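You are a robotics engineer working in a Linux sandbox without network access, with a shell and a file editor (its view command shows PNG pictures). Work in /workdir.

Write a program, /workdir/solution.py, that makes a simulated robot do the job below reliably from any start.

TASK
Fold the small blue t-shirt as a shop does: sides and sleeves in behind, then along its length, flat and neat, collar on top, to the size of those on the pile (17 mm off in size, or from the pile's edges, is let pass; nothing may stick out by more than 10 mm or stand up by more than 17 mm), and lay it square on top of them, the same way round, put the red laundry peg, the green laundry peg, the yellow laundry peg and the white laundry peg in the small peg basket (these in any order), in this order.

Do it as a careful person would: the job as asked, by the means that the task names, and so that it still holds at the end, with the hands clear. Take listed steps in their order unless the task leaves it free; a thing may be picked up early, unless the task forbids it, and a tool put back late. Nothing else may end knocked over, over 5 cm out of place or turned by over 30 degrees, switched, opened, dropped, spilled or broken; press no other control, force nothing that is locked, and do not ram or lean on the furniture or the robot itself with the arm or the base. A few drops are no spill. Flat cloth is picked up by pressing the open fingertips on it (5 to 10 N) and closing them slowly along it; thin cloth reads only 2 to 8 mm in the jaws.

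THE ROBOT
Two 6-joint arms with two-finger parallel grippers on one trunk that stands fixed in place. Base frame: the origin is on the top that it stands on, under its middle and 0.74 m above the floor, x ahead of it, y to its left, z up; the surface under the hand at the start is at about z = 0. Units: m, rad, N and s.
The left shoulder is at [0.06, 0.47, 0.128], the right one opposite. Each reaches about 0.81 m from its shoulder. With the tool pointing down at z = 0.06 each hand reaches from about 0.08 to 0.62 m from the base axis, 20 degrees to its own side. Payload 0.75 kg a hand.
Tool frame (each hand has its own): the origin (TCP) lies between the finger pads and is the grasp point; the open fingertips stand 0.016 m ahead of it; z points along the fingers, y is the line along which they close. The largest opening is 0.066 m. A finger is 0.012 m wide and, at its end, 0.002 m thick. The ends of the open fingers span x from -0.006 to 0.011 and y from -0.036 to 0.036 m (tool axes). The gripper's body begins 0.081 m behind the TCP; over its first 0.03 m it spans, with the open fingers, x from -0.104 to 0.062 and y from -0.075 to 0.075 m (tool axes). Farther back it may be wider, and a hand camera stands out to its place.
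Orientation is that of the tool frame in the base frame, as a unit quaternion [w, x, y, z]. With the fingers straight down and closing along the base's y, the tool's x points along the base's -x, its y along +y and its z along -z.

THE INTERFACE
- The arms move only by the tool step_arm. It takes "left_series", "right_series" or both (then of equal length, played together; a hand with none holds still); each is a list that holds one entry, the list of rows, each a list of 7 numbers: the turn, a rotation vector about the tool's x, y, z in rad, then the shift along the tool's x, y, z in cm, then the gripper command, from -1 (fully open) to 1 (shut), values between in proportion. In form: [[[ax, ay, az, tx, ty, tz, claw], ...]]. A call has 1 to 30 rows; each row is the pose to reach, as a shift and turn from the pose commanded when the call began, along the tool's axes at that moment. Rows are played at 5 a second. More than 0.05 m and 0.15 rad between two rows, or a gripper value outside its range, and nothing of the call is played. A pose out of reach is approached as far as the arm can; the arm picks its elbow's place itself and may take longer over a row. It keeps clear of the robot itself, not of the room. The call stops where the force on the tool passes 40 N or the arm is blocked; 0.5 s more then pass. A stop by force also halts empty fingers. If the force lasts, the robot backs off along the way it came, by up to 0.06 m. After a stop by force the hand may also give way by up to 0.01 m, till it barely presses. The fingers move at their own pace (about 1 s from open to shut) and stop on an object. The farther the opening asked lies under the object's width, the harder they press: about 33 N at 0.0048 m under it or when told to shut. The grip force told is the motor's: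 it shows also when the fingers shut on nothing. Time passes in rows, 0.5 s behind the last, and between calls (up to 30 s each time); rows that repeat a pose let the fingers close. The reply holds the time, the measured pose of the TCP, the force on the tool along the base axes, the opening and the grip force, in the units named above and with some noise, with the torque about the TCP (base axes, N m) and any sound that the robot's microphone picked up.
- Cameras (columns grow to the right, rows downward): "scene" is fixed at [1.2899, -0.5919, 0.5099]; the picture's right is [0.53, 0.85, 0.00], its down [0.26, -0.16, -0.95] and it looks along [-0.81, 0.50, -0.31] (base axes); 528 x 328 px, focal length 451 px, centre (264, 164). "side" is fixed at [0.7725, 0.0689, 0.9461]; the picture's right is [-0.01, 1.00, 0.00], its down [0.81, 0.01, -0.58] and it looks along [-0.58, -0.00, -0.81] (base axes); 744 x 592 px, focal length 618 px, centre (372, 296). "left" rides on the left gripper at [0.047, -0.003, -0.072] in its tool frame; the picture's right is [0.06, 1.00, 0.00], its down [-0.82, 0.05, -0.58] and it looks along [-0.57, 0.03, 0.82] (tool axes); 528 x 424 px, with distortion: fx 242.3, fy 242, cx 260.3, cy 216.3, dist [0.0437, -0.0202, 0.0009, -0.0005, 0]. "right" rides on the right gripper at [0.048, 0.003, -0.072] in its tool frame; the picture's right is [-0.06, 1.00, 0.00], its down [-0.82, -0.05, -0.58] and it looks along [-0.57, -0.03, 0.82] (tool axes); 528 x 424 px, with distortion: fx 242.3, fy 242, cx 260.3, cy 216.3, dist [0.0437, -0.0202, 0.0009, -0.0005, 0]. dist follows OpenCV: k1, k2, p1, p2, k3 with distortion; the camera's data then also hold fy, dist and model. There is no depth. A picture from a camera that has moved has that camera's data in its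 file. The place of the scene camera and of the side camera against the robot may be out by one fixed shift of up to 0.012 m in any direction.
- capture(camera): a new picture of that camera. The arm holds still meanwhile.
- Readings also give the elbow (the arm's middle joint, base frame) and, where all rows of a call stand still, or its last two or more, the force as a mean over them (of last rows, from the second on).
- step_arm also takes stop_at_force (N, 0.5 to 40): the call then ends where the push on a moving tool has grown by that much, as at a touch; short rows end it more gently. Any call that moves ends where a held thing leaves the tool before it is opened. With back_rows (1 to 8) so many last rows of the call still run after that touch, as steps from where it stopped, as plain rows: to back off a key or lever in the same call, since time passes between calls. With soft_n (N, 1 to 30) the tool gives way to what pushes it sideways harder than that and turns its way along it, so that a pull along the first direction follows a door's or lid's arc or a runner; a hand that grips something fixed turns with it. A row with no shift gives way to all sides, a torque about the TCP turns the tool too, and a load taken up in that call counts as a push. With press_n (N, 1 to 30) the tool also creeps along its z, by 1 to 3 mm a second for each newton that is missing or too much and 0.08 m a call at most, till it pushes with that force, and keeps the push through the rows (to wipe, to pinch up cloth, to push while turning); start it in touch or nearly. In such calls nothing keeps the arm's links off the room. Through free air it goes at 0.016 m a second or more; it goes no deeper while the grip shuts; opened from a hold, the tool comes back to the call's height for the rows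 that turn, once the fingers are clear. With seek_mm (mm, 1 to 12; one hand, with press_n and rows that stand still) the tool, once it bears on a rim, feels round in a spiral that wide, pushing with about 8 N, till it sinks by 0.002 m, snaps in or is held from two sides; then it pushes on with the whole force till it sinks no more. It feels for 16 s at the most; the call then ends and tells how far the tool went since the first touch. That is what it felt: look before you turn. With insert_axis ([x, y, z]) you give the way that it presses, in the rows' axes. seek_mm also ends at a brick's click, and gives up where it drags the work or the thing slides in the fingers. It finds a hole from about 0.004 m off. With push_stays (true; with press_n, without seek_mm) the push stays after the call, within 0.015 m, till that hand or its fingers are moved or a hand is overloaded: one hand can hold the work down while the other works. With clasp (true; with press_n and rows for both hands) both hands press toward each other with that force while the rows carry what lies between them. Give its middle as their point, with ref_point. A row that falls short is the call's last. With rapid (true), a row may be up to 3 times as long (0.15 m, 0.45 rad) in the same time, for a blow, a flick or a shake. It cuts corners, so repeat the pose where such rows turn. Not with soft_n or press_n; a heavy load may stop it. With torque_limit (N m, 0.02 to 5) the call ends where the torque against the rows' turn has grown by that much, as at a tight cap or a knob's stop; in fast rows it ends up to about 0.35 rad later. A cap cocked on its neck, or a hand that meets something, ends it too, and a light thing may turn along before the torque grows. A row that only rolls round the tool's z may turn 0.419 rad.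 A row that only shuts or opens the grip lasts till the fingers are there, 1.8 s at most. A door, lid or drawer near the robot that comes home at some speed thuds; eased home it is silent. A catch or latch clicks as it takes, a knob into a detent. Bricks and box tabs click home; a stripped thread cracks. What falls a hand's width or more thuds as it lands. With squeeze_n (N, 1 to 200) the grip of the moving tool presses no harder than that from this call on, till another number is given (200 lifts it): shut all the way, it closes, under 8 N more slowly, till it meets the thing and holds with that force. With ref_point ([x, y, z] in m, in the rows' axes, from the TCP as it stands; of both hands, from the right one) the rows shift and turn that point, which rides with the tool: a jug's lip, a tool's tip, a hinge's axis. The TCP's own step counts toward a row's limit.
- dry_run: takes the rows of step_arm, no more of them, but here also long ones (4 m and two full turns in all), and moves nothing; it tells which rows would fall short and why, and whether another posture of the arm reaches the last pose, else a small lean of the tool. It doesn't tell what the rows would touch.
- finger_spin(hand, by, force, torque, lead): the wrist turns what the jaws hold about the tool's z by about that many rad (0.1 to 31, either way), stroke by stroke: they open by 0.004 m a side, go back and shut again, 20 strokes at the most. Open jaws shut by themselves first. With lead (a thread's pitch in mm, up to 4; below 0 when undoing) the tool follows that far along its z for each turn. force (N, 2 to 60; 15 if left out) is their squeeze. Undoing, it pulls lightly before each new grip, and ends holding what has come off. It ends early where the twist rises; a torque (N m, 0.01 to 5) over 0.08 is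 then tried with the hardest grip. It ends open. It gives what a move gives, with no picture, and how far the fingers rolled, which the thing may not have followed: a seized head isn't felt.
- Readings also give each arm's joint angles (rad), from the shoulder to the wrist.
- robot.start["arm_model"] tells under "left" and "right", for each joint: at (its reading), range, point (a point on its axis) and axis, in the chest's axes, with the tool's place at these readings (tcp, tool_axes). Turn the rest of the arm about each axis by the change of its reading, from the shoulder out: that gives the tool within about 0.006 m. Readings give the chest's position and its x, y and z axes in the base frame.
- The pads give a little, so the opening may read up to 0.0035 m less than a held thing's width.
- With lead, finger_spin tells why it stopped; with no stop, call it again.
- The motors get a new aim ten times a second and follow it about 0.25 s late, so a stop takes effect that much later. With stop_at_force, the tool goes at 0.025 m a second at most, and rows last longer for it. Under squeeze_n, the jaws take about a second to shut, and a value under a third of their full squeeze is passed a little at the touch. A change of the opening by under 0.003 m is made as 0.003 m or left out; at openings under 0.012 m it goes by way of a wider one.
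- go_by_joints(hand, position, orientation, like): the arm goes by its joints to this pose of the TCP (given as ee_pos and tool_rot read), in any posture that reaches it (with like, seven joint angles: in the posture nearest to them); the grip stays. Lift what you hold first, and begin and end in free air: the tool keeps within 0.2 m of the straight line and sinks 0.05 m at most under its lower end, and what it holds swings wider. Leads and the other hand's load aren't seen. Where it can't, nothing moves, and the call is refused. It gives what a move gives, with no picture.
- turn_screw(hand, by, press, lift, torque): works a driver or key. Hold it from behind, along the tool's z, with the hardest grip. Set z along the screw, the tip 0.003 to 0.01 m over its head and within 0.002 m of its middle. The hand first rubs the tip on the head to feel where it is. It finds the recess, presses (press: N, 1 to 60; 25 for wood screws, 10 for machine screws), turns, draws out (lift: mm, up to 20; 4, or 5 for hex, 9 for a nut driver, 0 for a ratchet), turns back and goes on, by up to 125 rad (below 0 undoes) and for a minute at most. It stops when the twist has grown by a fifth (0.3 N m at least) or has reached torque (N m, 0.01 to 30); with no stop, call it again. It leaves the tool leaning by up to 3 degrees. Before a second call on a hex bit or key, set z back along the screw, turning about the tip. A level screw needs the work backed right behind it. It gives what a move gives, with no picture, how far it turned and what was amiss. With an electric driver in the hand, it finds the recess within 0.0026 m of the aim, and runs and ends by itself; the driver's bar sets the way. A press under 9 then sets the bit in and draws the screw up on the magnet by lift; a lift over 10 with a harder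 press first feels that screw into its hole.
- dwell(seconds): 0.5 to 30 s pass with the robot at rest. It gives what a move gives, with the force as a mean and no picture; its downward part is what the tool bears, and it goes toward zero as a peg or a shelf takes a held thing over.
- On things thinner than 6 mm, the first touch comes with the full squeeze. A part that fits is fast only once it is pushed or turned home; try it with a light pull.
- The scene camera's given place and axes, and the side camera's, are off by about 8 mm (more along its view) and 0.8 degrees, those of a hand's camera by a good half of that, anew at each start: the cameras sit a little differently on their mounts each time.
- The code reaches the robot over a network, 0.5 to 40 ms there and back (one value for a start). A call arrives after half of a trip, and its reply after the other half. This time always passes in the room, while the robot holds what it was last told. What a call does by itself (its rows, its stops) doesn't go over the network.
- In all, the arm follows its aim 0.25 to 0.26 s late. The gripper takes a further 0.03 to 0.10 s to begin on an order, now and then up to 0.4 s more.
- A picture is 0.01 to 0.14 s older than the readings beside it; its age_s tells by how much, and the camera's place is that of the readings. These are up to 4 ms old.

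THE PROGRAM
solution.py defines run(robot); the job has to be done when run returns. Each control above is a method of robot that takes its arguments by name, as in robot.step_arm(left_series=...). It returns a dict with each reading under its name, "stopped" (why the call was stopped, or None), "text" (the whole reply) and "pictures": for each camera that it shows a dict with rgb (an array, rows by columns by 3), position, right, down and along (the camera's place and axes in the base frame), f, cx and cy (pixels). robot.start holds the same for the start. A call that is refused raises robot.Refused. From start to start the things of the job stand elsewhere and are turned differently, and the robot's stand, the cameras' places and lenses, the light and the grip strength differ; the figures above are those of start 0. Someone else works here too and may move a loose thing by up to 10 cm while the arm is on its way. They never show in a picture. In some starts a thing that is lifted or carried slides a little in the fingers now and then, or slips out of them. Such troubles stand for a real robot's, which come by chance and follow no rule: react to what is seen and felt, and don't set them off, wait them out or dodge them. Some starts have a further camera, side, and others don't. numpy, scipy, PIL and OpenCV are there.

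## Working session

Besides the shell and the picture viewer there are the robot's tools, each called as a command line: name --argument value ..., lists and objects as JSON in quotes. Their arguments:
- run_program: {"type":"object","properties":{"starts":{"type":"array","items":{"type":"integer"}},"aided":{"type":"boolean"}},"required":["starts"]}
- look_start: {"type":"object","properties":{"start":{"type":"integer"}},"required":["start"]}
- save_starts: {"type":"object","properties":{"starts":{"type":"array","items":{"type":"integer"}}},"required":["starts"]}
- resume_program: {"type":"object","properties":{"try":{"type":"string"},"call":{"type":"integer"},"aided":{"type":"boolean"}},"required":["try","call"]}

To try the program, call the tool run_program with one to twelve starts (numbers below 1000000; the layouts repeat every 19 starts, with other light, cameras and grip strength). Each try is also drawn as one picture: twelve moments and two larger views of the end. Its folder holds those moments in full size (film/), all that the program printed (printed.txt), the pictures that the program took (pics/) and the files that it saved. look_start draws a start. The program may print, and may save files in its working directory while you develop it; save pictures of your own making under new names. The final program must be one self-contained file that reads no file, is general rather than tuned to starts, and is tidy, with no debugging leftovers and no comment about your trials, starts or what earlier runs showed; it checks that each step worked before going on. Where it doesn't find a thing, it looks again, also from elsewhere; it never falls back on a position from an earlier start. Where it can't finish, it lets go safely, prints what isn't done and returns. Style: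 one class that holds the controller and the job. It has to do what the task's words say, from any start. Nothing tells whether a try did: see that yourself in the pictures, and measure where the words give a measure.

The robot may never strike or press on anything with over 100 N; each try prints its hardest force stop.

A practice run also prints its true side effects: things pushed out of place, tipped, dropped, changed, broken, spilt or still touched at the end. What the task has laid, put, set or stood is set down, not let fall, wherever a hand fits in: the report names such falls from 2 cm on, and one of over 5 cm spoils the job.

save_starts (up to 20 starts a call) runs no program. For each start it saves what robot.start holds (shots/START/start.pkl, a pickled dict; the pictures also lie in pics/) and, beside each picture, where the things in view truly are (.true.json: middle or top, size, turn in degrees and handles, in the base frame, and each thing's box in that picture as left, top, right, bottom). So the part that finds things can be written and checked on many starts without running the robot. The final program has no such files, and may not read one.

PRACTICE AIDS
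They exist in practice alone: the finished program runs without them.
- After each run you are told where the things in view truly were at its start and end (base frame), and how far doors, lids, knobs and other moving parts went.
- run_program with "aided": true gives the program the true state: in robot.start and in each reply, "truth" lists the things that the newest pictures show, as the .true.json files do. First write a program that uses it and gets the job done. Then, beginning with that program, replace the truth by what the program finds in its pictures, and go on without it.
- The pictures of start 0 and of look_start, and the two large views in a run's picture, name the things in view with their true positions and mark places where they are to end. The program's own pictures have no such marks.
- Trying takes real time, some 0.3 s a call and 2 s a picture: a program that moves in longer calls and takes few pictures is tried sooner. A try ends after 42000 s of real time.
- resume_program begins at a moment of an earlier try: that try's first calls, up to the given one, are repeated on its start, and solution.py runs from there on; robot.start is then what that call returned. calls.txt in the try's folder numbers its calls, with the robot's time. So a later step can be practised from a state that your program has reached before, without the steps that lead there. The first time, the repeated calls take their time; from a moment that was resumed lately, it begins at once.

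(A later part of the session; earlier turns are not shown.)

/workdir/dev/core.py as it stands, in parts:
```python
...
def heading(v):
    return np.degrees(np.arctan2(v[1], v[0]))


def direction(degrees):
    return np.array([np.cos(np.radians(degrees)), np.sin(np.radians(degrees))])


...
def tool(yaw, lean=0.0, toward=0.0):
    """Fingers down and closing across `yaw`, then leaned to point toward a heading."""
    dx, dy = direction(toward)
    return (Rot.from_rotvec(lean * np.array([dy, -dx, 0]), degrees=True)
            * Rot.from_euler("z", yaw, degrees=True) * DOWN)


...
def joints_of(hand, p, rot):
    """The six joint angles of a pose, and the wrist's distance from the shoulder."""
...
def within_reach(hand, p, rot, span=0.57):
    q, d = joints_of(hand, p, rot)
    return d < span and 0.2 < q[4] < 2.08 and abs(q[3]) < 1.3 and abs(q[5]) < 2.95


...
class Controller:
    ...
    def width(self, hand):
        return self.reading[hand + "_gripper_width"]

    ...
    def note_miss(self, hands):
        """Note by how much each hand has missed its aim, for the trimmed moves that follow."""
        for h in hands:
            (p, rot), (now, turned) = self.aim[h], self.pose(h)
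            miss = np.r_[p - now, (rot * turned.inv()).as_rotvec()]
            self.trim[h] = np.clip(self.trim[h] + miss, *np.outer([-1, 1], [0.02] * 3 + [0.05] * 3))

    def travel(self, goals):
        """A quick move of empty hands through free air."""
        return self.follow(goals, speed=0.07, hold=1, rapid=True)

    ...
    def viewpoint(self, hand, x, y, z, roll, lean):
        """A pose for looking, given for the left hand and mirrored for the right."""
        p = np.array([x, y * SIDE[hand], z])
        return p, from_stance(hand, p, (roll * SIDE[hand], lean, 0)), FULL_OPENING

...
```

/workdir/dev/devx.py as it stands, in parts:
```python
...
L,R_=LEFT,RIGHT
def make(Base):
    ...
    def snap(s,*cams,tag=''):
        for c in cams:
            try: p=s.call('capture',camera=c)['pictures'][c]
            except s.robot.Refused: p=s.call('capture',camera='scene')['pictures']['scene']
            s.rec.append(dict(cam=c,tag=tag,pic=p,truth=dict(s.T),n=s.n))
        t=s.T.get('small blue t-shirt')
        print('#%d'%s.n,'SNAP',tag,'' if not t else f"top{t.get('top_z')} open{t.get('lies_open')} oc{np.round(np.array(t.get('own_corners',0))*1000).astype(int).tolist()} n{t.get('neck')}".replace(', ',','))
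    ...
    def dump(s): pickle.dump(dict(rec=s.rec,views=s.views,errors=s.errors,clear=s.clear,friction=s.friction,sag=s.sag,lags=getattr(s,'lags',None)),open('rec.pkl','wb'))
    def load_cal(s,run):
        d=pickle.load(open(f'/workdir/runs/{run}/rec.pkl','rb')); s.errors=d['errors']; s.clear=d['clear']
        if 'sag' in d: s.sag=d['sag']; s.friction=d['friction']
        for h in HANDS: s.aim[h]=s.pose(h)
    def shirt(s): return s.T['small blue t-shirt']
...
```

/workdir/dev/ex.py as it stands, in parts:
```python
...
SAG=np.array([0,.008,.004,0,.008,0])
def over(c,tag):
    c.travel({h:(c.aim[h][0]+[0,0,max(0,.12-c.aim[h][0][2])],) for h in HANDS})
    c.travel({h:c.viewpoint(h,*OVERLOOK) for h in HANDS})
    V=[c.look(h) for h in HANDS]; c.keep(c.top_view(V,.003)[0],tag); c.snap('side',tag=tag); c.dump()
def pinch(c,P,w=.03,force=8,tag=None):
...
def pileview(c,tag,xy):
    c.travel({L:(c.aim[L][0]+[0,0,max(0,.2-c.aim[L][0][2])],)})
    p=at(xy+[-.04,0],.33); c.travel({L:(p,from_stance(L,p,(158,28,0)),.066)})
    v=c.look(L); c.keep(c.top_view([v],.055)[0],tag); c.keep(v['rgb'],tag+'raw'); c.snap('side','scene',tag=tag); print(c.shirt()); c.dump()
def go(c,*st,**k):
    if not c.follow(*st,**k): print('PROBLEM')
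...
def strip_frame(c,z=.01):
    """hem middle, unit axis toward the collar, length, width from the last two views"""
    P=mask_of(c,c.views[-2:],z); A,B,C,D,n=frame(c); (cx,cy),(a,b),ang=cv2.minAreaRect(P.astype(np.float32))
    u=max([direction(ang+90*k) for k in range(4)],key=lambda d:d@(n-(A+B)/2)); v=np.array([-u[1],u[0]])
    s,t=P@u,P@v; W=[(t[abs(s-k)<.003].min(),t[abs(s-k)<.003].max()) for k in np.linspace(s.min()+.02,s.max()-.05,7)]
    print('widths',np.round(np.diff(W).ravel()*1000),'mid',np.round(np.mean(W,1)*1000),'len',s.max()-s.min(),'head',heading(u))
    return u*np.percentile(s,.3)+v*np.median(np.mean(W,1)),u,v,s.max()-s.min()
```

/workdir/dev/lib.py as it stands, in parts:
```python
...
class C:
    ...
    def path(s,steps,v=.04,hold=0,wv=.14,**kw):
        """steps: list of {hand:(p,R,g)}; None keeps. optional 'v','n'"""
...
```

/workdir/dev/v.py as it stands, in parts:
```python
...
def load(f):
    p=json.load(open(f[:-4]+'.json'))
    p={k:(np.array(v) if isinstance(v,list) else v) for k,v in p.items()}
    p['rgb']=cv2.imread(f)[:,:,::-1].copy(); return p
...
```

```bash
cd /workdir; d=$(ls -d runs/* | tail -1); echo $d; tail -1 $d/calls.txt; cut -c1-260 $d/log.txt | tail -22; python dev/w.py 450 "$(basename $d)" s0:img,r1:side,s1:img,s1:side 2
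```

```text
runs/018_start30
133 197.3 s capture
#1 go_by_joints real 1 t 173.7   
#2 go_by_joints real 1 t 174.4   
#3 step_arm real 1 t 175.4   {'rapid': True} | l [244,197,400] e[0,1,-3] r[0.8,0.4,-0.1] F[-3.3,7.0,-11.3] w66.0 g0.0 | r [243,-195,403] e[-2,-1,1] r[-0.1,0.3,-0.0] F[1.0,-0.2,2.0] w66.0 g0.0
#4 step_arm real 1 t 176.3   {'rapid': True} | l [245,195,402] e[0,0,-3] r[1.0,0.5,-0.2] F[-4.0,4.6,-7.6] w66.0 g0.1 | r [243,-196,404] e[-2,-1,-1] r[-0.5,0.5,0.1] F[4.2,7.6,10.5] w66.0 g0.1
#7 SNAP s0 top0.041 open0.51 oc[[268,-211,19],[196,-204,10],[285,122,7],[223,91,25]] n[0.219,0.213,0.002]
widths [141. 174. 174. 174. 174. 173. 171.] mid [-245. -228. -228. -227. -229. -230. -231.] len 0.4365357078093428 head 91.07584750652313
#8 step_arm real 2 t 179.0   {'rapid': True} | l [242,194,174] e[-2,1,84] r[-7.9,-0.9,52.3] F[-0.2,0.1,4.7] w24.4 g0.1 | r [233,-191,173] e[1,-6,83] r[8.1,-0.7,-52.7] F[0.8,1.1,5.5] w23.6 g0.1
#9 step_arm real 1 t 180.3   {'rapid': True} | l [242,195,86] e[-2,1,-4] r[0.9,0.8,-0.1] F[1.2,1.0,4.5] w24.4 g0.0 | r [230,-186,87] e[-2,-1,-3] r[-0.8,0.9,0.2] F[-0.1,1.1,4.4] w23.6 g0.1
#10 step_arm real 1 t 181.7    | l [243,195,27] e[-2,2,-3] r[0.7,0.7,-0.5] F[0.8,0.9,4.3] w24.4 g0.0 | r [230,-188,28] e[-2,-2,-2] r[-0.8,0.5,0.3] F[1.2,1.1,5.7] w23.6 g0.0
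#11 step_arm real 4 t 182.6    | l [246,193,2] e[1,0,2] r[0.1,-0.3,0.4] F[0.5,0.4,13.9] w24.0 g0.0 | r [233,-185,2] e[1,0,2] r[0.2,-0.0,-0.0] F[-0.5,1.4,14.6] w23.6 g0.0
#12 step_arm real 21 t 184.4    | l [246,193,11] e[1,0,-1] r[0.5,-0.3,0.4] F[0.4,0.4,-8.0] w2.0 g32.9 | r [233,-184,12] e[1,1,0] r[0.1,-0.1,-0.5] F[-1.0,-0.2,-7.3] w2.0 g11.4
#14 SNAP p1 top0.042 open0.5 oc[[261,-211,18],[209,-201,19],[284,123,7],[222,90,25]] n[0.229,0.212,0.005]
#15 step_arm real 70 t 188.6    | l [459,-17,5] e[-1,2,-5] r[0.6,-0.0,0.4] F[0.0,2.2,4.7] w1.6 g33.3 | r [94,-4,7] e[2,-4,-3] r[-0.4,-0.3,0.2] F[-2.1,-11.7,0.7] w2.0 g10.7
#16 SNAP r1 top0.042 open0.48 oc[[71,-54,18],[72,1,15],[400,-58,7],[364,0,25]] n[0.475,-0.011,0.007]
#17 step_arm real 15 t 190.2    | l [471,-19,64] e[1,1,-16] r[0.9,0.5,0.3] F[-0.9,-0.3,-5.6] w21.6 g0.0 | r [104,-1,72] e[2,-1,-8] r[-1.0,-0.3,-0.2] F[-0.7,-1.2,-7.6] w22.0 g0.1
#18 step_arm real 1 t 191.5   {'rapid': True} | r [197,-154,147] e[-3,-4,-3] r[-0.9,0.3,0.2] F[6.0,10.7,-0.5] w22.0 g0.0
#19 step_arm real 1 t 192.5   {'rapid': True} | l [471,-18,110] e[0,2,-10] r[1.1,0.8,-0.2] F[-16.1,18.4,-4.6] w21.6 g0.1 | r [197,-154,147] e[-3,-4,-3] r[-0.9,0.3,0.2] F[6.0,10.1,-0.8] w22.0 g0.1
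#20 step_arm real 2 t 194.6   {'rapid': True} | l [357,86,252] e[112,-109,-153] r[42.0,-53.3,-123.5] F[9.0,-11.1,4.7] w65.6 g0.1 | r [222,-174,275] e[-23,21,-130] r[-17.5,1.7,50.4] F[-0.8,0.8,-6.3] w66.0 g0.0
#21 step_arm real 2 t 196.9   {'rapid': True} | l [244,197,403] e[-1,2,-2] r[0.8,0.4,0.1] F[1.7,-1.6,-5.7] w65.6 g0.0 | r [245,-196,405] e[0,-1,0] r[-0.3,0.0,0.1] F[1.1,1.2,-4.3] w66.0 g0.1
#24 SNAP s1 top0.042 open0.49 oc[[68,-34,23],[71,8,16],[401,-59,7],[364,1,24]] n[0.483,-0.006,0.007]
widths [173. 176. 176. 176. 176. 171. 163.] mid [-18. -18. -18. -18. -17. -18. -18.] len 0.4279386725655877 head 4.236392974853516
```

View /workdir/dev/a.png

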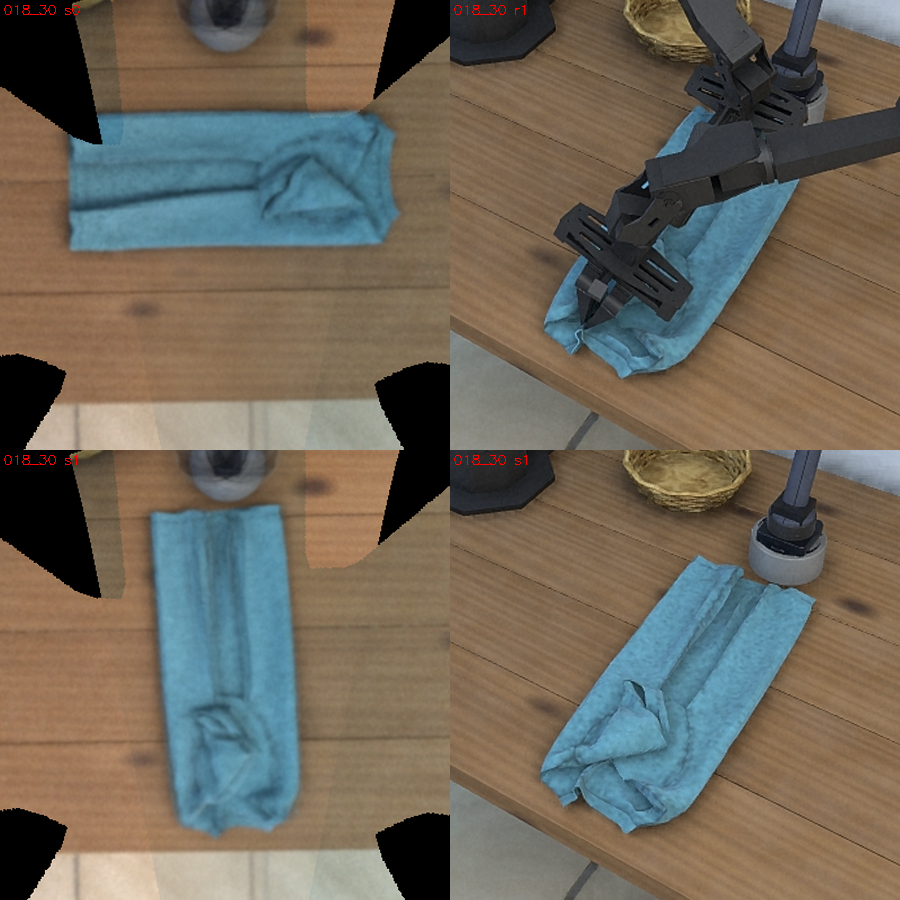

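```bash
cd /workdir
cat > solution.py <<'E'
import sys; sys.path.insert(0,'/workdir/dev')
from ex import *
def run(robot):
    c=make(Controller)(robot); c.load_cal('008_start30'); c.sag={h:SAG for h in HANDS}
    over(c,'s0'); o,u,v,ln=strip_frame(c); hd=heading(u)
    def P(h,s,z,lean,t=.070): 
        r=Rot.from_rotvec(-lean*at(v,0),degrees=True)*tool(hd-90*SIDE[h],28,hd-90*SIDE[h])
        p=at(o+s*u+SIDE[h]*t*v,z)
        if not within_reach(h,p,r,.58): print('NOFIT',h,p,joints_of(h,p,r))
        return p,r
    c.travel({h:(P(h,.33,.2,0)[0]+[0,.06*SIDE[h],0],P(h,.33,.2,0)[1]) for h in HANDS})
    if not pinch(c,{h:P(h,.392,0,0) for h in HANDS},w=.036,tag='p1'): return c.dump()
    def S(*a): return {h:P(h,*a) for h in HANDS}
    go(c,S(.435,.035,5),speed=.025,trimmed=True); c.snap('side',tag='m0')
    go(c,S(.41,.08,15),S(.35,.12,25),S(.25,.13,35),speed=.03,trimmed=True); c.snap('side',tag='m1')
    go(c,S(.14,.10,38),S(.08,.06,38),S(.045,.028,38),speed=.03,trimmed=True); c.snap('side','scene',tag='m2')
    go(c,{h:(c.aim[h][0]+.002*UP,None,.022) for h in HANDS},{**{h:(c.aim[h][0]+at(-.022*u+.012*SIDE[h]*v,.022),) for h in HANDS},'rows':2},{h:(c.aim[h][0]+at(-.022*u+.05*SIDE[h]*v,.09),) for h in HANDS},trimmed=True)
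    c.travel({h:c.viewpoint(h,.22,.22,.22,0,0) for h in HANDS})
    over(c,'s1'); c.snap('scene',tag='s1'); c.dump(); strip_frame(c,.02); print(c.shirt())
E
```

```text
(no output)
```

resume_program --try "018_start30" --call 133 --aided true

```text
start 30: the program ran to its end; ended at 224 s after 31 calls; force stops 0; side effects: none; picture: runs/019_start30/film.png
truly, at the start (base frame, m): small blue t-shirt middle [0.278, 0.207, 0.033], its own corners (two of the hem, then the upper outer ends) [[0.253, 0.145, 0.002], [0.279, 0.166, 0.001], [0.284, 0.281, 0.001], [0.278, 0.123, 0.001]], the middle of its top edge [0.231, 0.176, 0.03], 21% lying open; red laundry peg middle [0.431, -0.376, 0.008], turned -166.0 degrees; small peg basket top [0.16, -0.257, 0.006], turned -103.0 degrees; green laundry peg middle [0.375, -0.272, 0.008], turned -67.0 degrees; yellow laundry peg middle [0.439, -0.156, 0.008], turned -151.0 degrees; white laundry peg middle [0.319, -0.145, 0.008], turned -82.0 degrees; small peg basket middle [0.16, -0.257, 0.027], turned 77.0 degrees
truly, at the end (base frame, m): small blue t-shirt middle [0.199, -0.004, 0.015], its own corners (two of the hem, then the upper outer ends) [[0.11, -0.02, 0.018], [0.117, 0.032, 0.014], [0.181, -0.067, 0.024], [0.211, -0.058, 0.017]], the middle of its top edge [0.088, -0.007, 0.024], 26% lying open; red laundry peg middle [0.431, -0.376, 0.008], turned -166.0 degrees; small peg basket top [-0.084, -0.202, 0.006], turned -106.0 degrees; green laundry peg middle [0.239, -0.456, 0.008], turned 178.0 degrees; yellow laundry peg middle [0.341, -0.458, 0.008], turned 179.0 degrees; white laundry peg middle [0.432, -0.457, 0.008], turned 180.0 degrees
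```

```bash
cd /workdir; d=$(ls -d runs/* | tail -1); echo $d; tail -1 $d/calls.txt; grep -v rapid $d/log.txt | cut -c1-400 | tail -18; python dev/w.py 400 "$(basename $d)" m0:side,m1:side,m2:side,s1:img,s1:side:z.18,s1:scene:z.18 3
```

```text
runs/019_start30
164 224.3 s capture
widths [173. 178. 176. 178. 176. 172. 163.] mid [-20. -19. -19. -18. -19. -20. -20.] len 0.42832883402956623 head 4.548042297363281
#11 step_arm real 3 t 207.6    | l [452,90,23] e[-6,3,-7] r[0.9,1.1,-0.9] F[1.5,-1.2,5.0] w35.6 g0.0 | r [465,-55,20] e[-5,-3,-10] r[-1.0,1.0,0.4] F[3.2,1.1,4.3] w36.0 g0.1
#12 step_arm real 6 t 208.5    | l [460,86,6] e[2,-2,6] r[-0.4,-0.3,0.5] F[0.6,-0.2,9.4] w35.6 g0.3 | r [471,-50,7] e[1,2,7] r[0.8,0.1,-0.3] F[4.8,3.4,10.8] w36.0 g0.3
#13 step_arm real 13 t 210.4    | l [460,86,8] e[2,-1,-4] r[0.0,0.1,0.6] F[2.5,-3.6,-7.0] w2.4 g33.3 | r [470,-53,7] e[1,-1,-5] r[-0.2,0.3,-0.1] F[0.7,0.2,-4.7] w3.6 g33.1
#15 SNAP p1 top0.043 open0.48 oc[[82,-28,23],[86,15,16],[414,-59,7],[378,1,24]] n[0.491,0.005,0.003]
#16 step_arm real 6 t 211.4    | l [504,90,34] e[3,-1,-1] r[-0.2,0.4,1.1] F[-12.4,8.2,-0.5] w2.4 g33.0 | r [513,-49,35] e[0,0,0] r[0.0,0.1,-0.3] F[-15.7,-10.1,-0.8] w3.6 g32.8
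#17 SNAP m0 top0.056 open0.49 oc[[120,-16,22],[126,27,16],[455,-55,9],[420,6,25]] n[0.54,0.012,0.013]
#18 step_arm real 17 t 213.8    | l [322,77,128] e[5,1,-2] r[0.3,-0.2,1.3] F[6.1,-10.5,-2.8] w2.4 g33.6 | r [333,-61,133] e[6,2,3] r[0.1,0.1,-0.8] F[5.8,10.0,0.1] w3.2 g33.0
#19 SNAP m1 top0.16 open0.31 oc[[121,-15,23],[126,28,16],[341,-57,71],[301,-38,24]] n[0.357,0.009,0.128]
NOFIT right [ 0.158 -0.077  0.06 ] (array([ 1.608,  1.328, -2.126, -1.322,  0.57 ,  0.885]), np.float64(0.2946478298325214))
NOFIT right [ 0.123 -0.08   0.028] (array([ 1.732,  1.232, -2.151, -1.425,  0.626,  1.123]), np.float64(0.28805736635389084))
#20 step_arm real 18 t 216.2    | l [119,59,33] e[7,-1,5] r[-0.4,-1.2,1.1] F[3.2,8.9,3.3] w2.4 g33.3 | r [131,-79,36] e[7,1,8] r[0.6,-1.0,-0.9] F[1.8,3.0,4.6] w3.2 g33.1
#22 SNAP m2 top0.064 open0.24 oc[[110,-19,20],[116,31,18],[178,-67,24],[210,-57,17]] n[0.141,-0.002,0.053]
#23 step_arm real 13 t 218.1    | l [92,107,120] e[6,-1,2] r[0.0,-1.2,1.0] F[-2.5,-10.8,-3.3] w22.0 g0.0 | r [110,-131,127] e[5,0,9] r[0.4,-1.4,-0.5] F[-0.9,7.9,-3.3] w22.4 g0.1
#30 SNAP s1 top0.052 open0.26 oc[[110,-20,18],[117,32,14],[181,-67,24],[211,-58,17]] n[0.088,-0.007,0.024]
#31 SNAP s1 top0.052 open0.26 oc[[110,-20,18],[117,32,14],[181,-67,24],[211,-58,17]] n[0.088,-0.007,0.024]
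widths [182. 182. 184. 184. 185. 185. 185.] mid [8. 6. 5. 5. 4. 4. 4.] len 0.21762033636619407 head -176.22179985046387
{'name': 'small blue t-shirt', 'centre': [0.199, -0.004, 0.015], 'corners': [[0.293, -0.083, 0.007], [0.291, 0.094, 0.017], [0.105, 0.092, 0.003], [0.11, -0.093, 0.029]], 'top_z': 0.052, 'own_corners': [[0.11, -0.02, 0.018], [0.117, 0.032, 0.014], [0.181, -0.067, 0.024], [0.211, -0.058, 0.017]], 'lies_open': 0.26, 'neck': [0.088, -0.007, 0.024]}
```

View /workdir/dev/a.png

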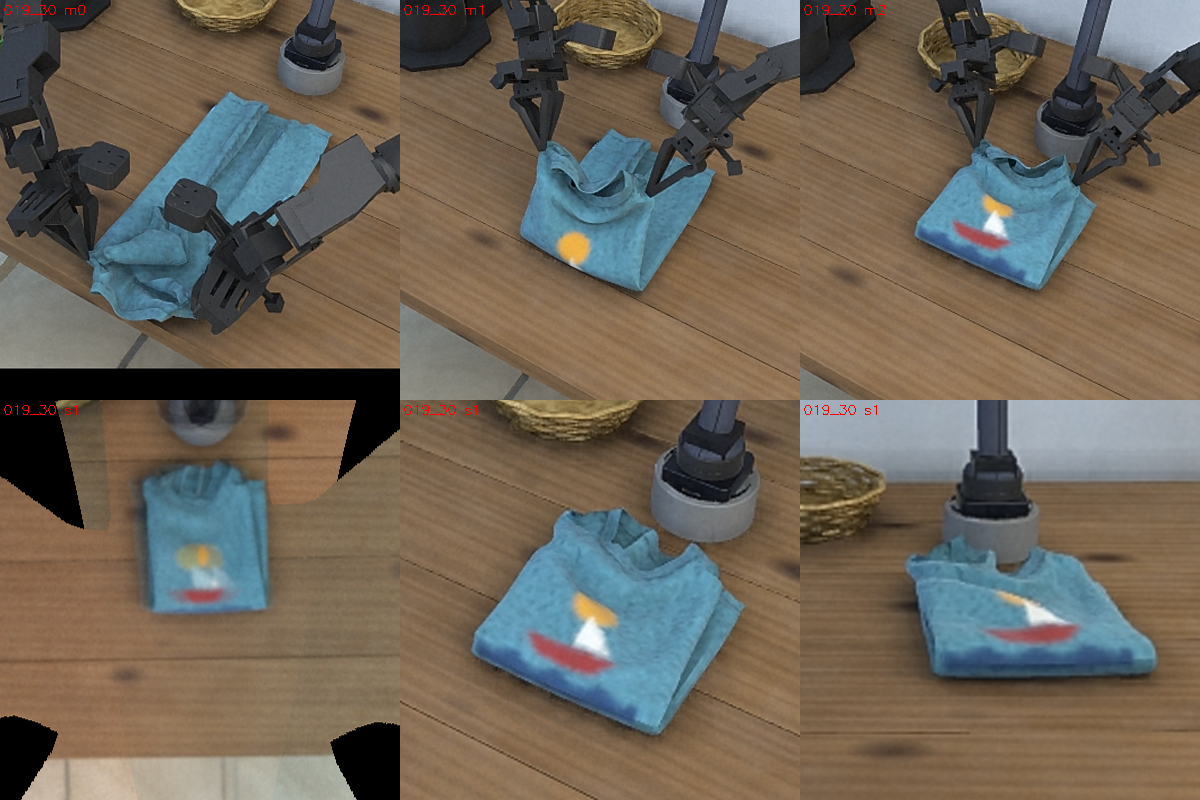

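```bash
cd /workdir
cat > solution.py <<'E'
import sys; sys.path.insert(0,'/workdir/dev')
from ex import *
def run(robot):
    c=make(Controller)(robot); c.load_cal('008_start30'); c.sag={h:SAG for h in HANDS}
    c.travel({R_:c.viewpoint(R_,.3,.33,.3,0,0)})
    e=np.array([.19,.093]); hd=90; LEAN=30; D=.032
    def rot(hd,lean=LEAN): return tool(hd-90,lean,hd+180)
    def jaw(w,z0): # upper tip stays over the point D inside the edge, lower tip on the table
        return at(e+direction(hd)*(-D+w/2*np.cos(np.radians(LEAN))),z0+w/2*np.sin(np.radians(LEAN)))
    w=.062
    c.travel({L:(jaw(w,.1),rot(hd),w)}); go(c,{L:(jaw(w,.025),)},hold=1,speed=.025); c.note_miss([L]); f0=c.reading['left_ft_force'][2]
    go(c,{L:(jaw(w,0),)},speed=.015,trimmed=True); z0=-np.clip((5-(c.reading['left_ft_force'][2]-f0))/2500,-.002,.003); c.snap('side',L,tag='g0')
    go(c,{L:(jaw(.012,z0),None,.012),'rows':7,'ramp':True},{L:(jaw(.008,z0+.001),None,0.)},{L:(jaw(.008,.02),),'rows':2},trimmed=True); c.snap('side',L,tag='g1')
    if c.width(L)<.002: return c.dump()
    pc=np.array([.306,.459]); ph=108; d=direction(ph); end=pc+d*(.0945-D)
    def W(xy,z,h,lean=LEAN): return {L:(at(xy,z),rot(h,lean))}
    go(c,W(e+[.04,.01],.03,70,35),W([.31,.14],.03,60,35),W(end-.34*d+[-.01,.0],.03,85,35),W(end-.28*d,.05,ph,40),W(end-.2*d,.10,ph,40),speed=.025); c.snap('side',tag='t1')
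    go(c,W(end-.12*d,.10,ph,40),speed=.02); c.snap('side',tag='t2')
    go(c,W(end-.06*d,.085,ph,40),W(end,.055,ph,42),speed=.02); c.snap('side',tag='t3')
    go(c,{L:(None,None,.024)},W(end+.05*d,.06,ph,42),W(end+.07*d,.13,ph,42),speed=.02)
    pileview(c,'e',pc)
E
```

```text
(no output)
```

resume_program --try "019_start30" --call 164 --aided true

```text
start 30: the program ran to its end; ended at 249 s after 23 calls; force stops 0; side effects: none; picture: runs/020_start30/film.png
truly, at the start (base frame, m): small blue t-shirt middle [0.278, 0.207, 0.033], its own corners (two of the hem, then the upper outer ends) [[0.253, 0.145, 0.002], [0.279, 0.166, 0.001], [0.284, 0.281, 0.001], [0.278, 0.123, 0.001]], the middle of its top edge [0.231, 0.176, 0.03], 21% lying open; red laundry peg middle [0.431, -0.376, 0.008], turned -166.0 degrees; small peg basket top [0.16, -0.257, 0.006], turned -103.0 degrees; green laundry peg middle [0.375, -0.272, 0.008], turned -67.0 degrees; yellow laundry peg middle [0.439, -0.156, 0.008], turned -151.0 degrees; white laundry peg middle [0.319, -0.145, 0.008], turned -82.0 degrees; small peg basket middle [0.16, -0.257, 0.027], turned 77.0 degrees
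truly, at the end (base frame, m): small blue t-shirt middle [0.314, 0.44, 0.054], its own corners (two of the hem, then the upper outer ends) [[0.232, 0.401, 0.052], [0.227, 0.464, 0.054], [0.307, 0.377, 0.061], [0.341, 0.383, 0.052]], the middle of its top edge [0.204, 0.413, 0.043], 26% lying open; red laundry peg middle [0.431, -0.376, 0.008], turned -166.0 degrees; small peg basket top [-0.084, -0.202, 0.006], turned -106.0 degrees; green laundry peg middle [0.239, -0.456, 0.008], turned 178.0 degrees; yellow laundry peg middle [0.341, -0.458, 0.008], turned 179.0 degrees; white laundry peg middle [0.432, -0.457, 0.008], turned 180.0 degrees; folded yellow t-shirt middle [0.3, 0.476, 0.031], turned 108.0 degrees; folded cream t-shirt middle [0.295, 0.453, 0.01], turned 105.0 degrees
```

```bash
cd /workdir; d=$(ls -d runs/* | tail -1); echo $d; tail -1 $d/calls.txt; grep -v rapid $d/log.txt | cut -c1-400 | tail -18; python dev/w.py 330 "$(basename $d)" g0:side:z.18,g1:side:z.18,t1:side:z.2,t2:side:z.2,t3:side:z.2,e:side:z.18,e:scene:z.18,eraw:img:f 4
```

```text
runs/020_start30
187 249.4 s capture
#1 go_by_joints real 1 t 225.1   
#2 go_by_joints real 1 t 225.8   
#5 step_arm real 1 t 231.5    | l [187,92,35] e[-3,4,-6] r[1.1,0.5,-0.4] F[1.3,0.0,5.4] w62.0 g0.1
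#6 step_arm real 1 t 232.4    | l [189,88,17] e[-1,0,2] r[-0.1,0.0,-0.5] F[1.0,-0.2,5.0] w62.0 g0.1
#8 SNAP g0 top0.052 open0.26 oc[[110,-20,18],[117,32,14],[181,-67,24],[211,-58,17]] n[0.088,-0.007,0.024]
#9 step_arm real 52 t 235.0    | l [190,63,21] e[0,-1,-1] r[-0.2,0.1,0.5] F[0.6,-1.3,-8.7] w7.2 g20.5
#11 SNAP g1 top0.052 open0.24 oc[[109,-20,18],[117,30,14],[181,-68,24],[212,-58,17]] n[0.088,-0.006,0.022]
#12 step_arm real 111 t 239.7    | l [347,328,97] e[-1,-1,-3] r[0.0,0.9,-0.3] F[11.2,-1.6,-3.6] w6.8 g19.6
#13 SNAP t1 top0.113 open0.21 oc[[278,250,30],[285,301,60],[356,218,20],[384,238,17]] n[0.257,0.266,0.027]
#14 step_arm real 27 t 241.2    | l [322,404,98] e[-1,0,-2] r[-0.1,0.5,-0.7] F[11.0,1.5,-3.5] w6.8 g19.6
#15 SNAP t2 top0.114 open0.22 oc[[255,321,33],[260,369,64],[334,291,20],[362,310,17]] n[0.233,0.332,0.034]
#16 step_arm real 37 t 243.4    | l [286,518,54] e[-1,-1,-1] r[-0.3,0.1,-0.5] F[-4.3,-6.9,1.5] w6.8 g19.9
#17 SNAP t3 top0.078 open0.25 oc[[232,402,52],[228,463,54],[308,378,61],[341,384,52]] n[0.205,0.412,0.043]
#18 step_arm real 28 t 245.8    | l [263,586,128] e[-2,1,-2] r[-0.3,0.8,-0.0] F[1.0,0.5,-7.4] w24.0 g0.0
#23 SNAP e top0.077 open0.26 oc[[232,401,52],[227,464,54],[307,377,61],[341,383,52]] n[0.204,0.413,0.043]
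{'name': 'small blue t-shirt', 'centre': [0.314, 0.44, 0.054], 'corners': [[0.42, 0.382, 0.04], [0.386, 0.55, 0.052], [0.21, 0.514, 0.052], [0.237, 0.336, 0.067]], 'top_z': 0.077, 'own_corners': [[0.232, 0.401, 0.052], [0.227, 0.464, 0.054], [0.307, 0.377, 0.061], [0.341, 0.383, 0.052]], 'lies_open': 0.26, 'neck': [0.204, 0.413, 0.043]}
```

View /workdir/dev/a.png

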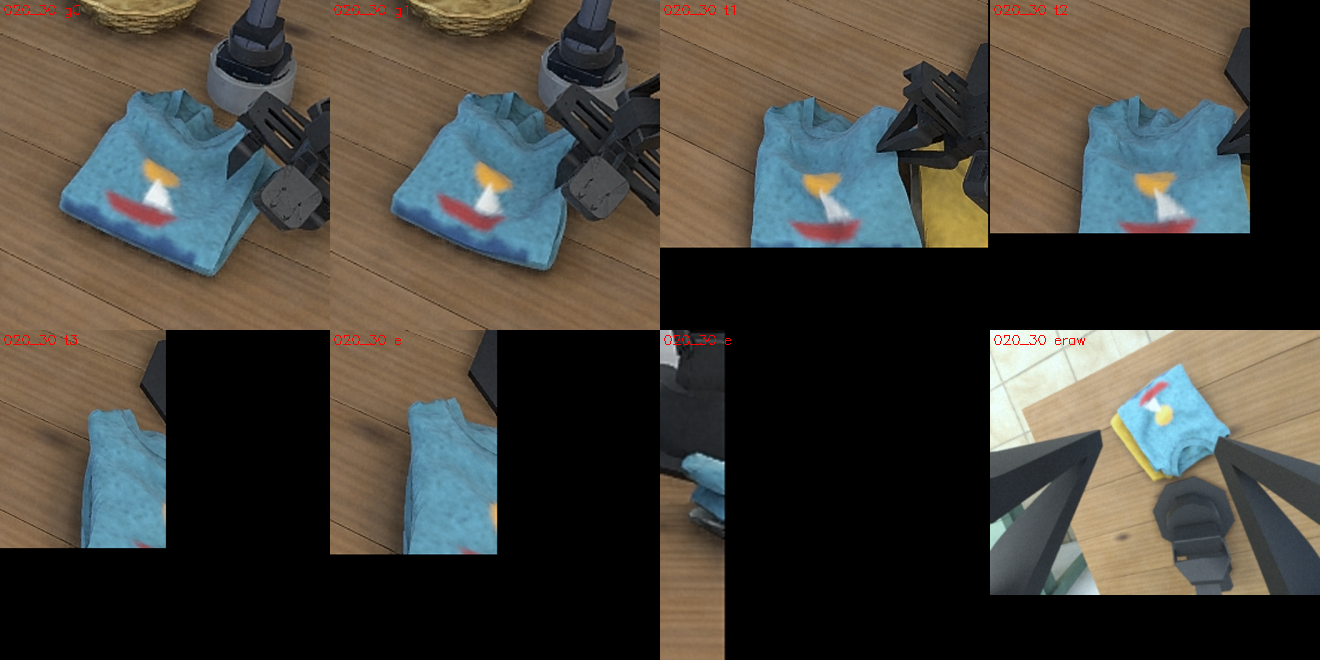

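```bash
cd /workdir
ls runs/020_start30/film; python -c "
from PIL import Image
im=Image.open('runs/020_start30/film.png'); print(im.size)
"; grep -n "yellow t" -o runs/020_start30/log.txt | head -2; python - <<'E'
import pickle
r=pickle.load(open('/workdir/runs/020_start30/rec.pkl','rb'))['rec']
for x in r:
    print(x['tag'],x['cam'],[ (k[7:12],v['centre'],v.get('size'),v.get('yaw')) for k,v in x['truth'].items() if 'folded' in k])
E
```

```text
00_197s.png
01_208s.png
02_208s.png
03_220s.png
04_220s.png
05_224s.png
06_224s.png
07_240s.png
08_240s.png
09_249s.png
10_249s.png
11_249s.png
(1280, 1000)
g0 side [('cream', [0.297, 0.448, 0.01], [0.189, 0.229, 0.021], 105.0), ('yello', [0.306, 0.459, 0.031], [0.189, 0.229, 0.021], 108.0)]
g0 left [('cream', [0.297, 0.448, 0.01], [0.189, 0.229, 0.021], 105.0), ('yello', [0.306, 0.459, 0.031], [0.189, 0.229, 0.021], 108.0)]
g1 side [('cream', [0.297, 0.448, 0.01], [0.189, 0.229, 0.021], 105.0), ('yello', [0.306, 0.459, 0.031], [0.189, 0.229, 0.021], 108.0)]
g1 left [('cream', [0.297, 0.448, 0.01], [0.189, 0.229, 0.021], 105.0), ('yello', [0.306, 0.459, 0.031], [0.189, 0.229, 0.021], 108.0)]
t1 side [('cream', [0.297, 0.448, 0.01], [0.189, 0.229, 0.021], 105.0), ('yello', [0.306, 0.459, 0.031], [0.189, 0.229, 0.021], 108.0)]
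t2 side [('cream', [0.297, 0.448, 0.01], [0.189, 0.229, 0.021], 105.0), ('yello', [0.306, 0.459, 0.031], [0.189, 0.229, 0.021], 108.0)]
t3 side [('cream', [0.295, 0.453, 0.01], [0.189, 0.229, 0.021], 105.0), ('yello', [0.3, 0.476, 0.031], [0.189, 0.229, 0.021], 108.0)]
e img [('cream', [0.295, 0.453, 0.01], [0.189, 0.229, 0.021], 105.0), ('yello', [0.3, 0.476, 0.031], [0.189, 0.229, 0.021], 108.0)]
eraw img [('cream', [0.295, 0.453, 0.01], [0.189, 0.229, 0.021], 105.0), ('yello', [0.3, 0.476, 0.031], [0.189, 0.229, 0.021], 108.0)]
e side [('cream', [0.295, 0.453, 0.01], [0.189, 0.229, 0.021], 105.0), ('yello', [0.3, 0.476, 0.031], [0.189, 0.229, 0.021], 108.0)]
e scene [('cream', [0.295, 0.453, 0.01], [0.189, 0.229, 0.021], 105.0), ('yello', [0.3, 0.476, 0.031], [0.189, 0.229, 0.021], 108.0)]
```

View /workdir/runs/020_start30/film.png

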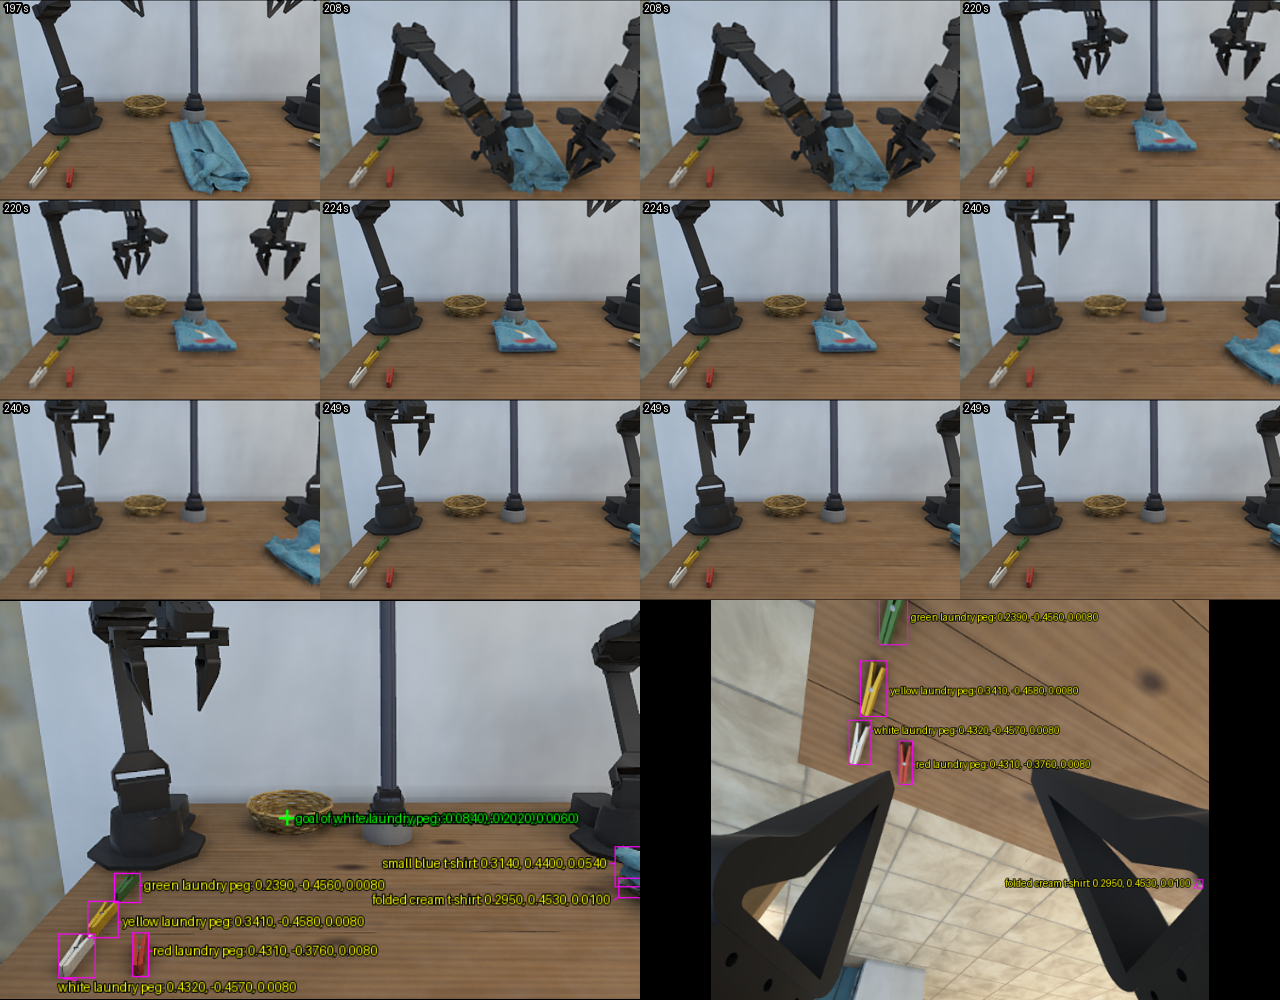

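```bash
cd /workdir; ls runs | tr '\n' ' '; cat runs/006_start*/solution.py | head -70 | cut -c1-260 | awk '!s[$0]++'; python - <<'E'
import pickle,glob
for g in ['006','007','009']:
  for f in sorted(glob.glob(f'/workdir/runs/{g}_*/rec.pkl'))[:1]:
    d=pickle.load(open(f,'rb')); r=d['rec'] if isinstance(d,dict) else d
    print(f,[(x['tag'],x['cam']) for x in r])
E
```

```text
002_start0 003_start0 003_start19 003_start38 003_start57 004_start19 005_start0 005_start19 005_start3 005_start38 005_start6 006_start11 006_start30 006_start49 006_start68 007_start30 008_start1 008_start16 008_start17 008_start18 008_start30 008_start8 009_start30 010_start30 011_start30 012_start30 013_start30 014_start30 015_start30 016_start30 017_start30 018_start30 019_start30 020_start30 import sys; sys.path.insert(0,'/workdir/dev')
from lib import *
def run(robot):
    quiet()
    c=C(robot); c.snap('side','scene'); k=c.start//19
    c.move(left=auto(L,[.3,.35,.25])); clear_pegs(c)
    oc=OC(c); cen=np.array(c.shirt()['centre']); th=ang(oc[3]-cen)+49.4
    g=oc[3,:2]+Rot.from_euler('z',th,degrees=True).apply([.003,-.006,0])[:2]
    kw=[dict(press=0),dict(press=5),dict(press=3,ramp=3),dict(press=5,w=.03)][k%4]
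    pinch(c,{L:(g,th-30)},**kw)
    c.path([{L:([g[0],g[1],.2],)},{L:auto(L,[.33,.0,.56],tilt=80)},{L:auto(L,[.35,-.08,.5],tilt=80),'n':5}],hold=1)
    c.snap('side',tag='hang')
    c.path([{L:auto(L,[.35,0.02,.36],tilt=50)},{L:auto(L,[.35,.33,.1],tilt=0)}])
    c.snap('side',tag='laid')
    oc=OC(c); g=oc[2,:2]+unit(oc[3,:2]-oc[2,:2])*.015
    pinch(c,{R_:(g,90)},**kw)
    c.snap('side')
    sp=.215
    c.path([{L:auto(L,[.33,.26,.25],tilt=30),R_:auto(R_,[.33,-.12,.25],tilt=30)},{L:auto(L,[.3,sp,.48],tilt=70),R_:auto(R_,[.3,-sp,.48],tilt=70)}],hold=3)
    c.snap('side','scene',tag='spread')
    c.path([{L:auto(L,[.16,sp,.42],tilt=55),R_:auto(R_,[.16,-sp,.42],tilt=55)},{L:auto(L,[.22,sp,.25],tilt=30),R_:auto(R_,[.22,-sp,.25],tilt=30)},{L:auto(L,[.48,sp,.04],tilt=10),R_:auto(R_,[.48,-sp,.04],tilt=10)}])
    c.grip(left=claw(.04),right=claw(.04))
    c.path([{L:([.48,sp,.15],),R_:([.48,-sp,.15],)}])
    overview(c); c.dump()
/workdir/runs/006_start11/rec.pkl [('', 'side'), ('', 'scene'), ('hang', 'side'), ('laid', 'side'), ('', 'side'), ('spread', 'side'), ('spread', 'scene'), ('', 'left'), ('', 'side')]
/workdir/runs/007_start30/rec.pkl [('', 'side'), ('pinch', 'side'), ('hang', 'side'), ('hang', 'scene'), ('end', 'left'), ('end', 'side')]
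/workdir/runs/009_start30/rec.pkl [('a', 'img'), ('a', 'side'), ('p', 'side'), ('p', 'left'), ('p', 'right'), ('l', 'side'), ('l', 'left'), ('l', 'right'), ('h', 'side'), ('h', 'scene'), ('d', 'side'), ('b', 'img'), ('b', 'side')]
```

```bash
cd /workdir; cat runs/008_start30/solution.py | cut -c1-300; echo ------; cat runs/009_start30/solution.py | cut -c1-300
```

```text
import sys; sys.path.insert(0,'/workdir/dev')
from devx import *
def run(robot):
    c=make(Controller)(robot)
    t=time.process_time(); V=c.calibrate(); print(time.process_time()-t,c.errors)
    c.snap('side','scene'); c.keep(c.top_view(V)[0],'cal'); c.dump()
------
import sys; sys.path.insert(0,'/workdir/dev')
from devx import *
def over(c,tag):
    c.travel({h:(c.aim[h][0]+[0,0,max(0,.12-c.aim[h][0][2])],) for h in HANDS})
    c.travel({h:c.viewpoint(h,*OVERLOOK) for h in HANDS})
    V=[c.look(h) for h in HANDS]; c.keep(c.top_view(V,.003)[0],tag); c.snap('side',tag=tag); c.dump()
def pinch(c,G,w,depth,lean=0,z=0.):
    P={h:level_pose(h,at(xy,z),cl,lean) for h,(xy,cl) in G.items()}
    c.follow({h:(p+.07*UP,r,w) for h,(p,r) in P.items()},{**{h:(p+.015*UP,) for h,(p,r) in P.items()},'speed':.025},hold=1)
    c.note_miss(P)
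    c.follow({**{h:(p-depth*UP,) for h,(p,r) in P.items()},'speed':.01},trimmed=True)
    c.follow({**{h:(None,None,0.) for h in P},'rows':5,'ramp':True},trimmed=True,hold=1)
    return P
def run(robot):
    c=make(Controller)(robot); c.load_cal('008_start30'); print(c.reading['text'])
    w,depth=[(.03,.008),(.04,.008)][c.runno%2]
    over(c,'a')
    A,B,C,D=c.oc()[:,:2]
    if A[1]<B[1]: A,B=B,A
    u=unit(A-B); n=np.array([u[1],-u[0]])
    P=pinch(c,{L:(A-.015*u+w/2*n,heading(n)),R_:(B+.015*u+w/2*n,heading(n))},w,depth)
    c.snap('side',L,R_,tag='p')
    half=np.linalg.norm(A-B)/2-.015
    def both(x,z,lean=0): return {h:easy_pose(h,[x,half*SIDE[h],z],-90*SIDE[h],lean) for h in HANDS}
    c.follow(both(.22,.1)); c.snap('side',L,R_,tag='l')
    if min(c.width(h) for h in HANDS)<.001: c.dump(); return
    c.follow(both(.42,.36,25),both(.58,.36,30),both(.60,.08,20)); c.snap('side','scene',tag='h')
    c.follow(both(.5,.04),both(.13,.025),both(.095,.008)); c.snap('side',tag='d')
    c.follow({h:(None,None,.03) for h in HANDS},hold=1)
    over(c,'b')
```

```bash
cd /workdir; python - <<'E'
import pickle,glob,cv2,numpy as np
rows=[]
for f in ['006_start11','006_start30','006_start49','006_start68']:
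    d=pickle.load(open(f'/workdir/runs/{f}/rec.pkl','rb')); r=d['rec'] if isinstance(d,dict) else d
    S=[x for x in r if x['cam']=='side']
    rows.append(np.hstack([cv2.resize(S[i]['pic']['rgb'],(300,239),interpolation=cv2.INTER_AREA) for i in (1,2,4,5)]+[cv2.resize([x for x in r if x['cam']=='left'][-1]['pic']['rgb'],(300,239),interpolation=cv2.INTER_AREA)]))
    for i in (2,5): print(f,np.round(np.array(S[i]['truth']['small blue t-shirt']['own_corners'])*1000).astype(int).tolist())
cv2.imwrite('dev/a.png',np.vstack(rows)[:,:,::-1])
E
cp dev/a.png dev/b.png; python dev/w.py 330 '009*,010*' a:img,h:side:f,d:side,b:img
```

```text
006_start11 [[294, 48, 14], [323, -83, 2], [404, -28, 1], [344, 334, 96]]
006_start11 [[367, -99, 25], [401, -263, 2], [455, -221, 1], [480, 210, 24]]
006_start30 [[284, 41, 23], [314, -96, 2], [411, -56, 2], [344, 331, 90]]
006_start30 [[170, 147, 2], [206, -166, 4], [477, -230, 14], [464, 228, 22]]
006_start49 [[338, 318, 80], [370, 68, 37], [377, -23, 3], [345, 336, 92]]
006_start49 [[463, 174, 36], [439, -85, 32], [479, -229, 1], [456, 213, 8]]
006_start68 [[295, 33, 26], [337, -100, 2], [413, -20, 4], [348, 333, 80]]
006_start68 [[406, -76, 17], [394, -231, 2], [133, -45, 4], [475, 213, 6]]
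```

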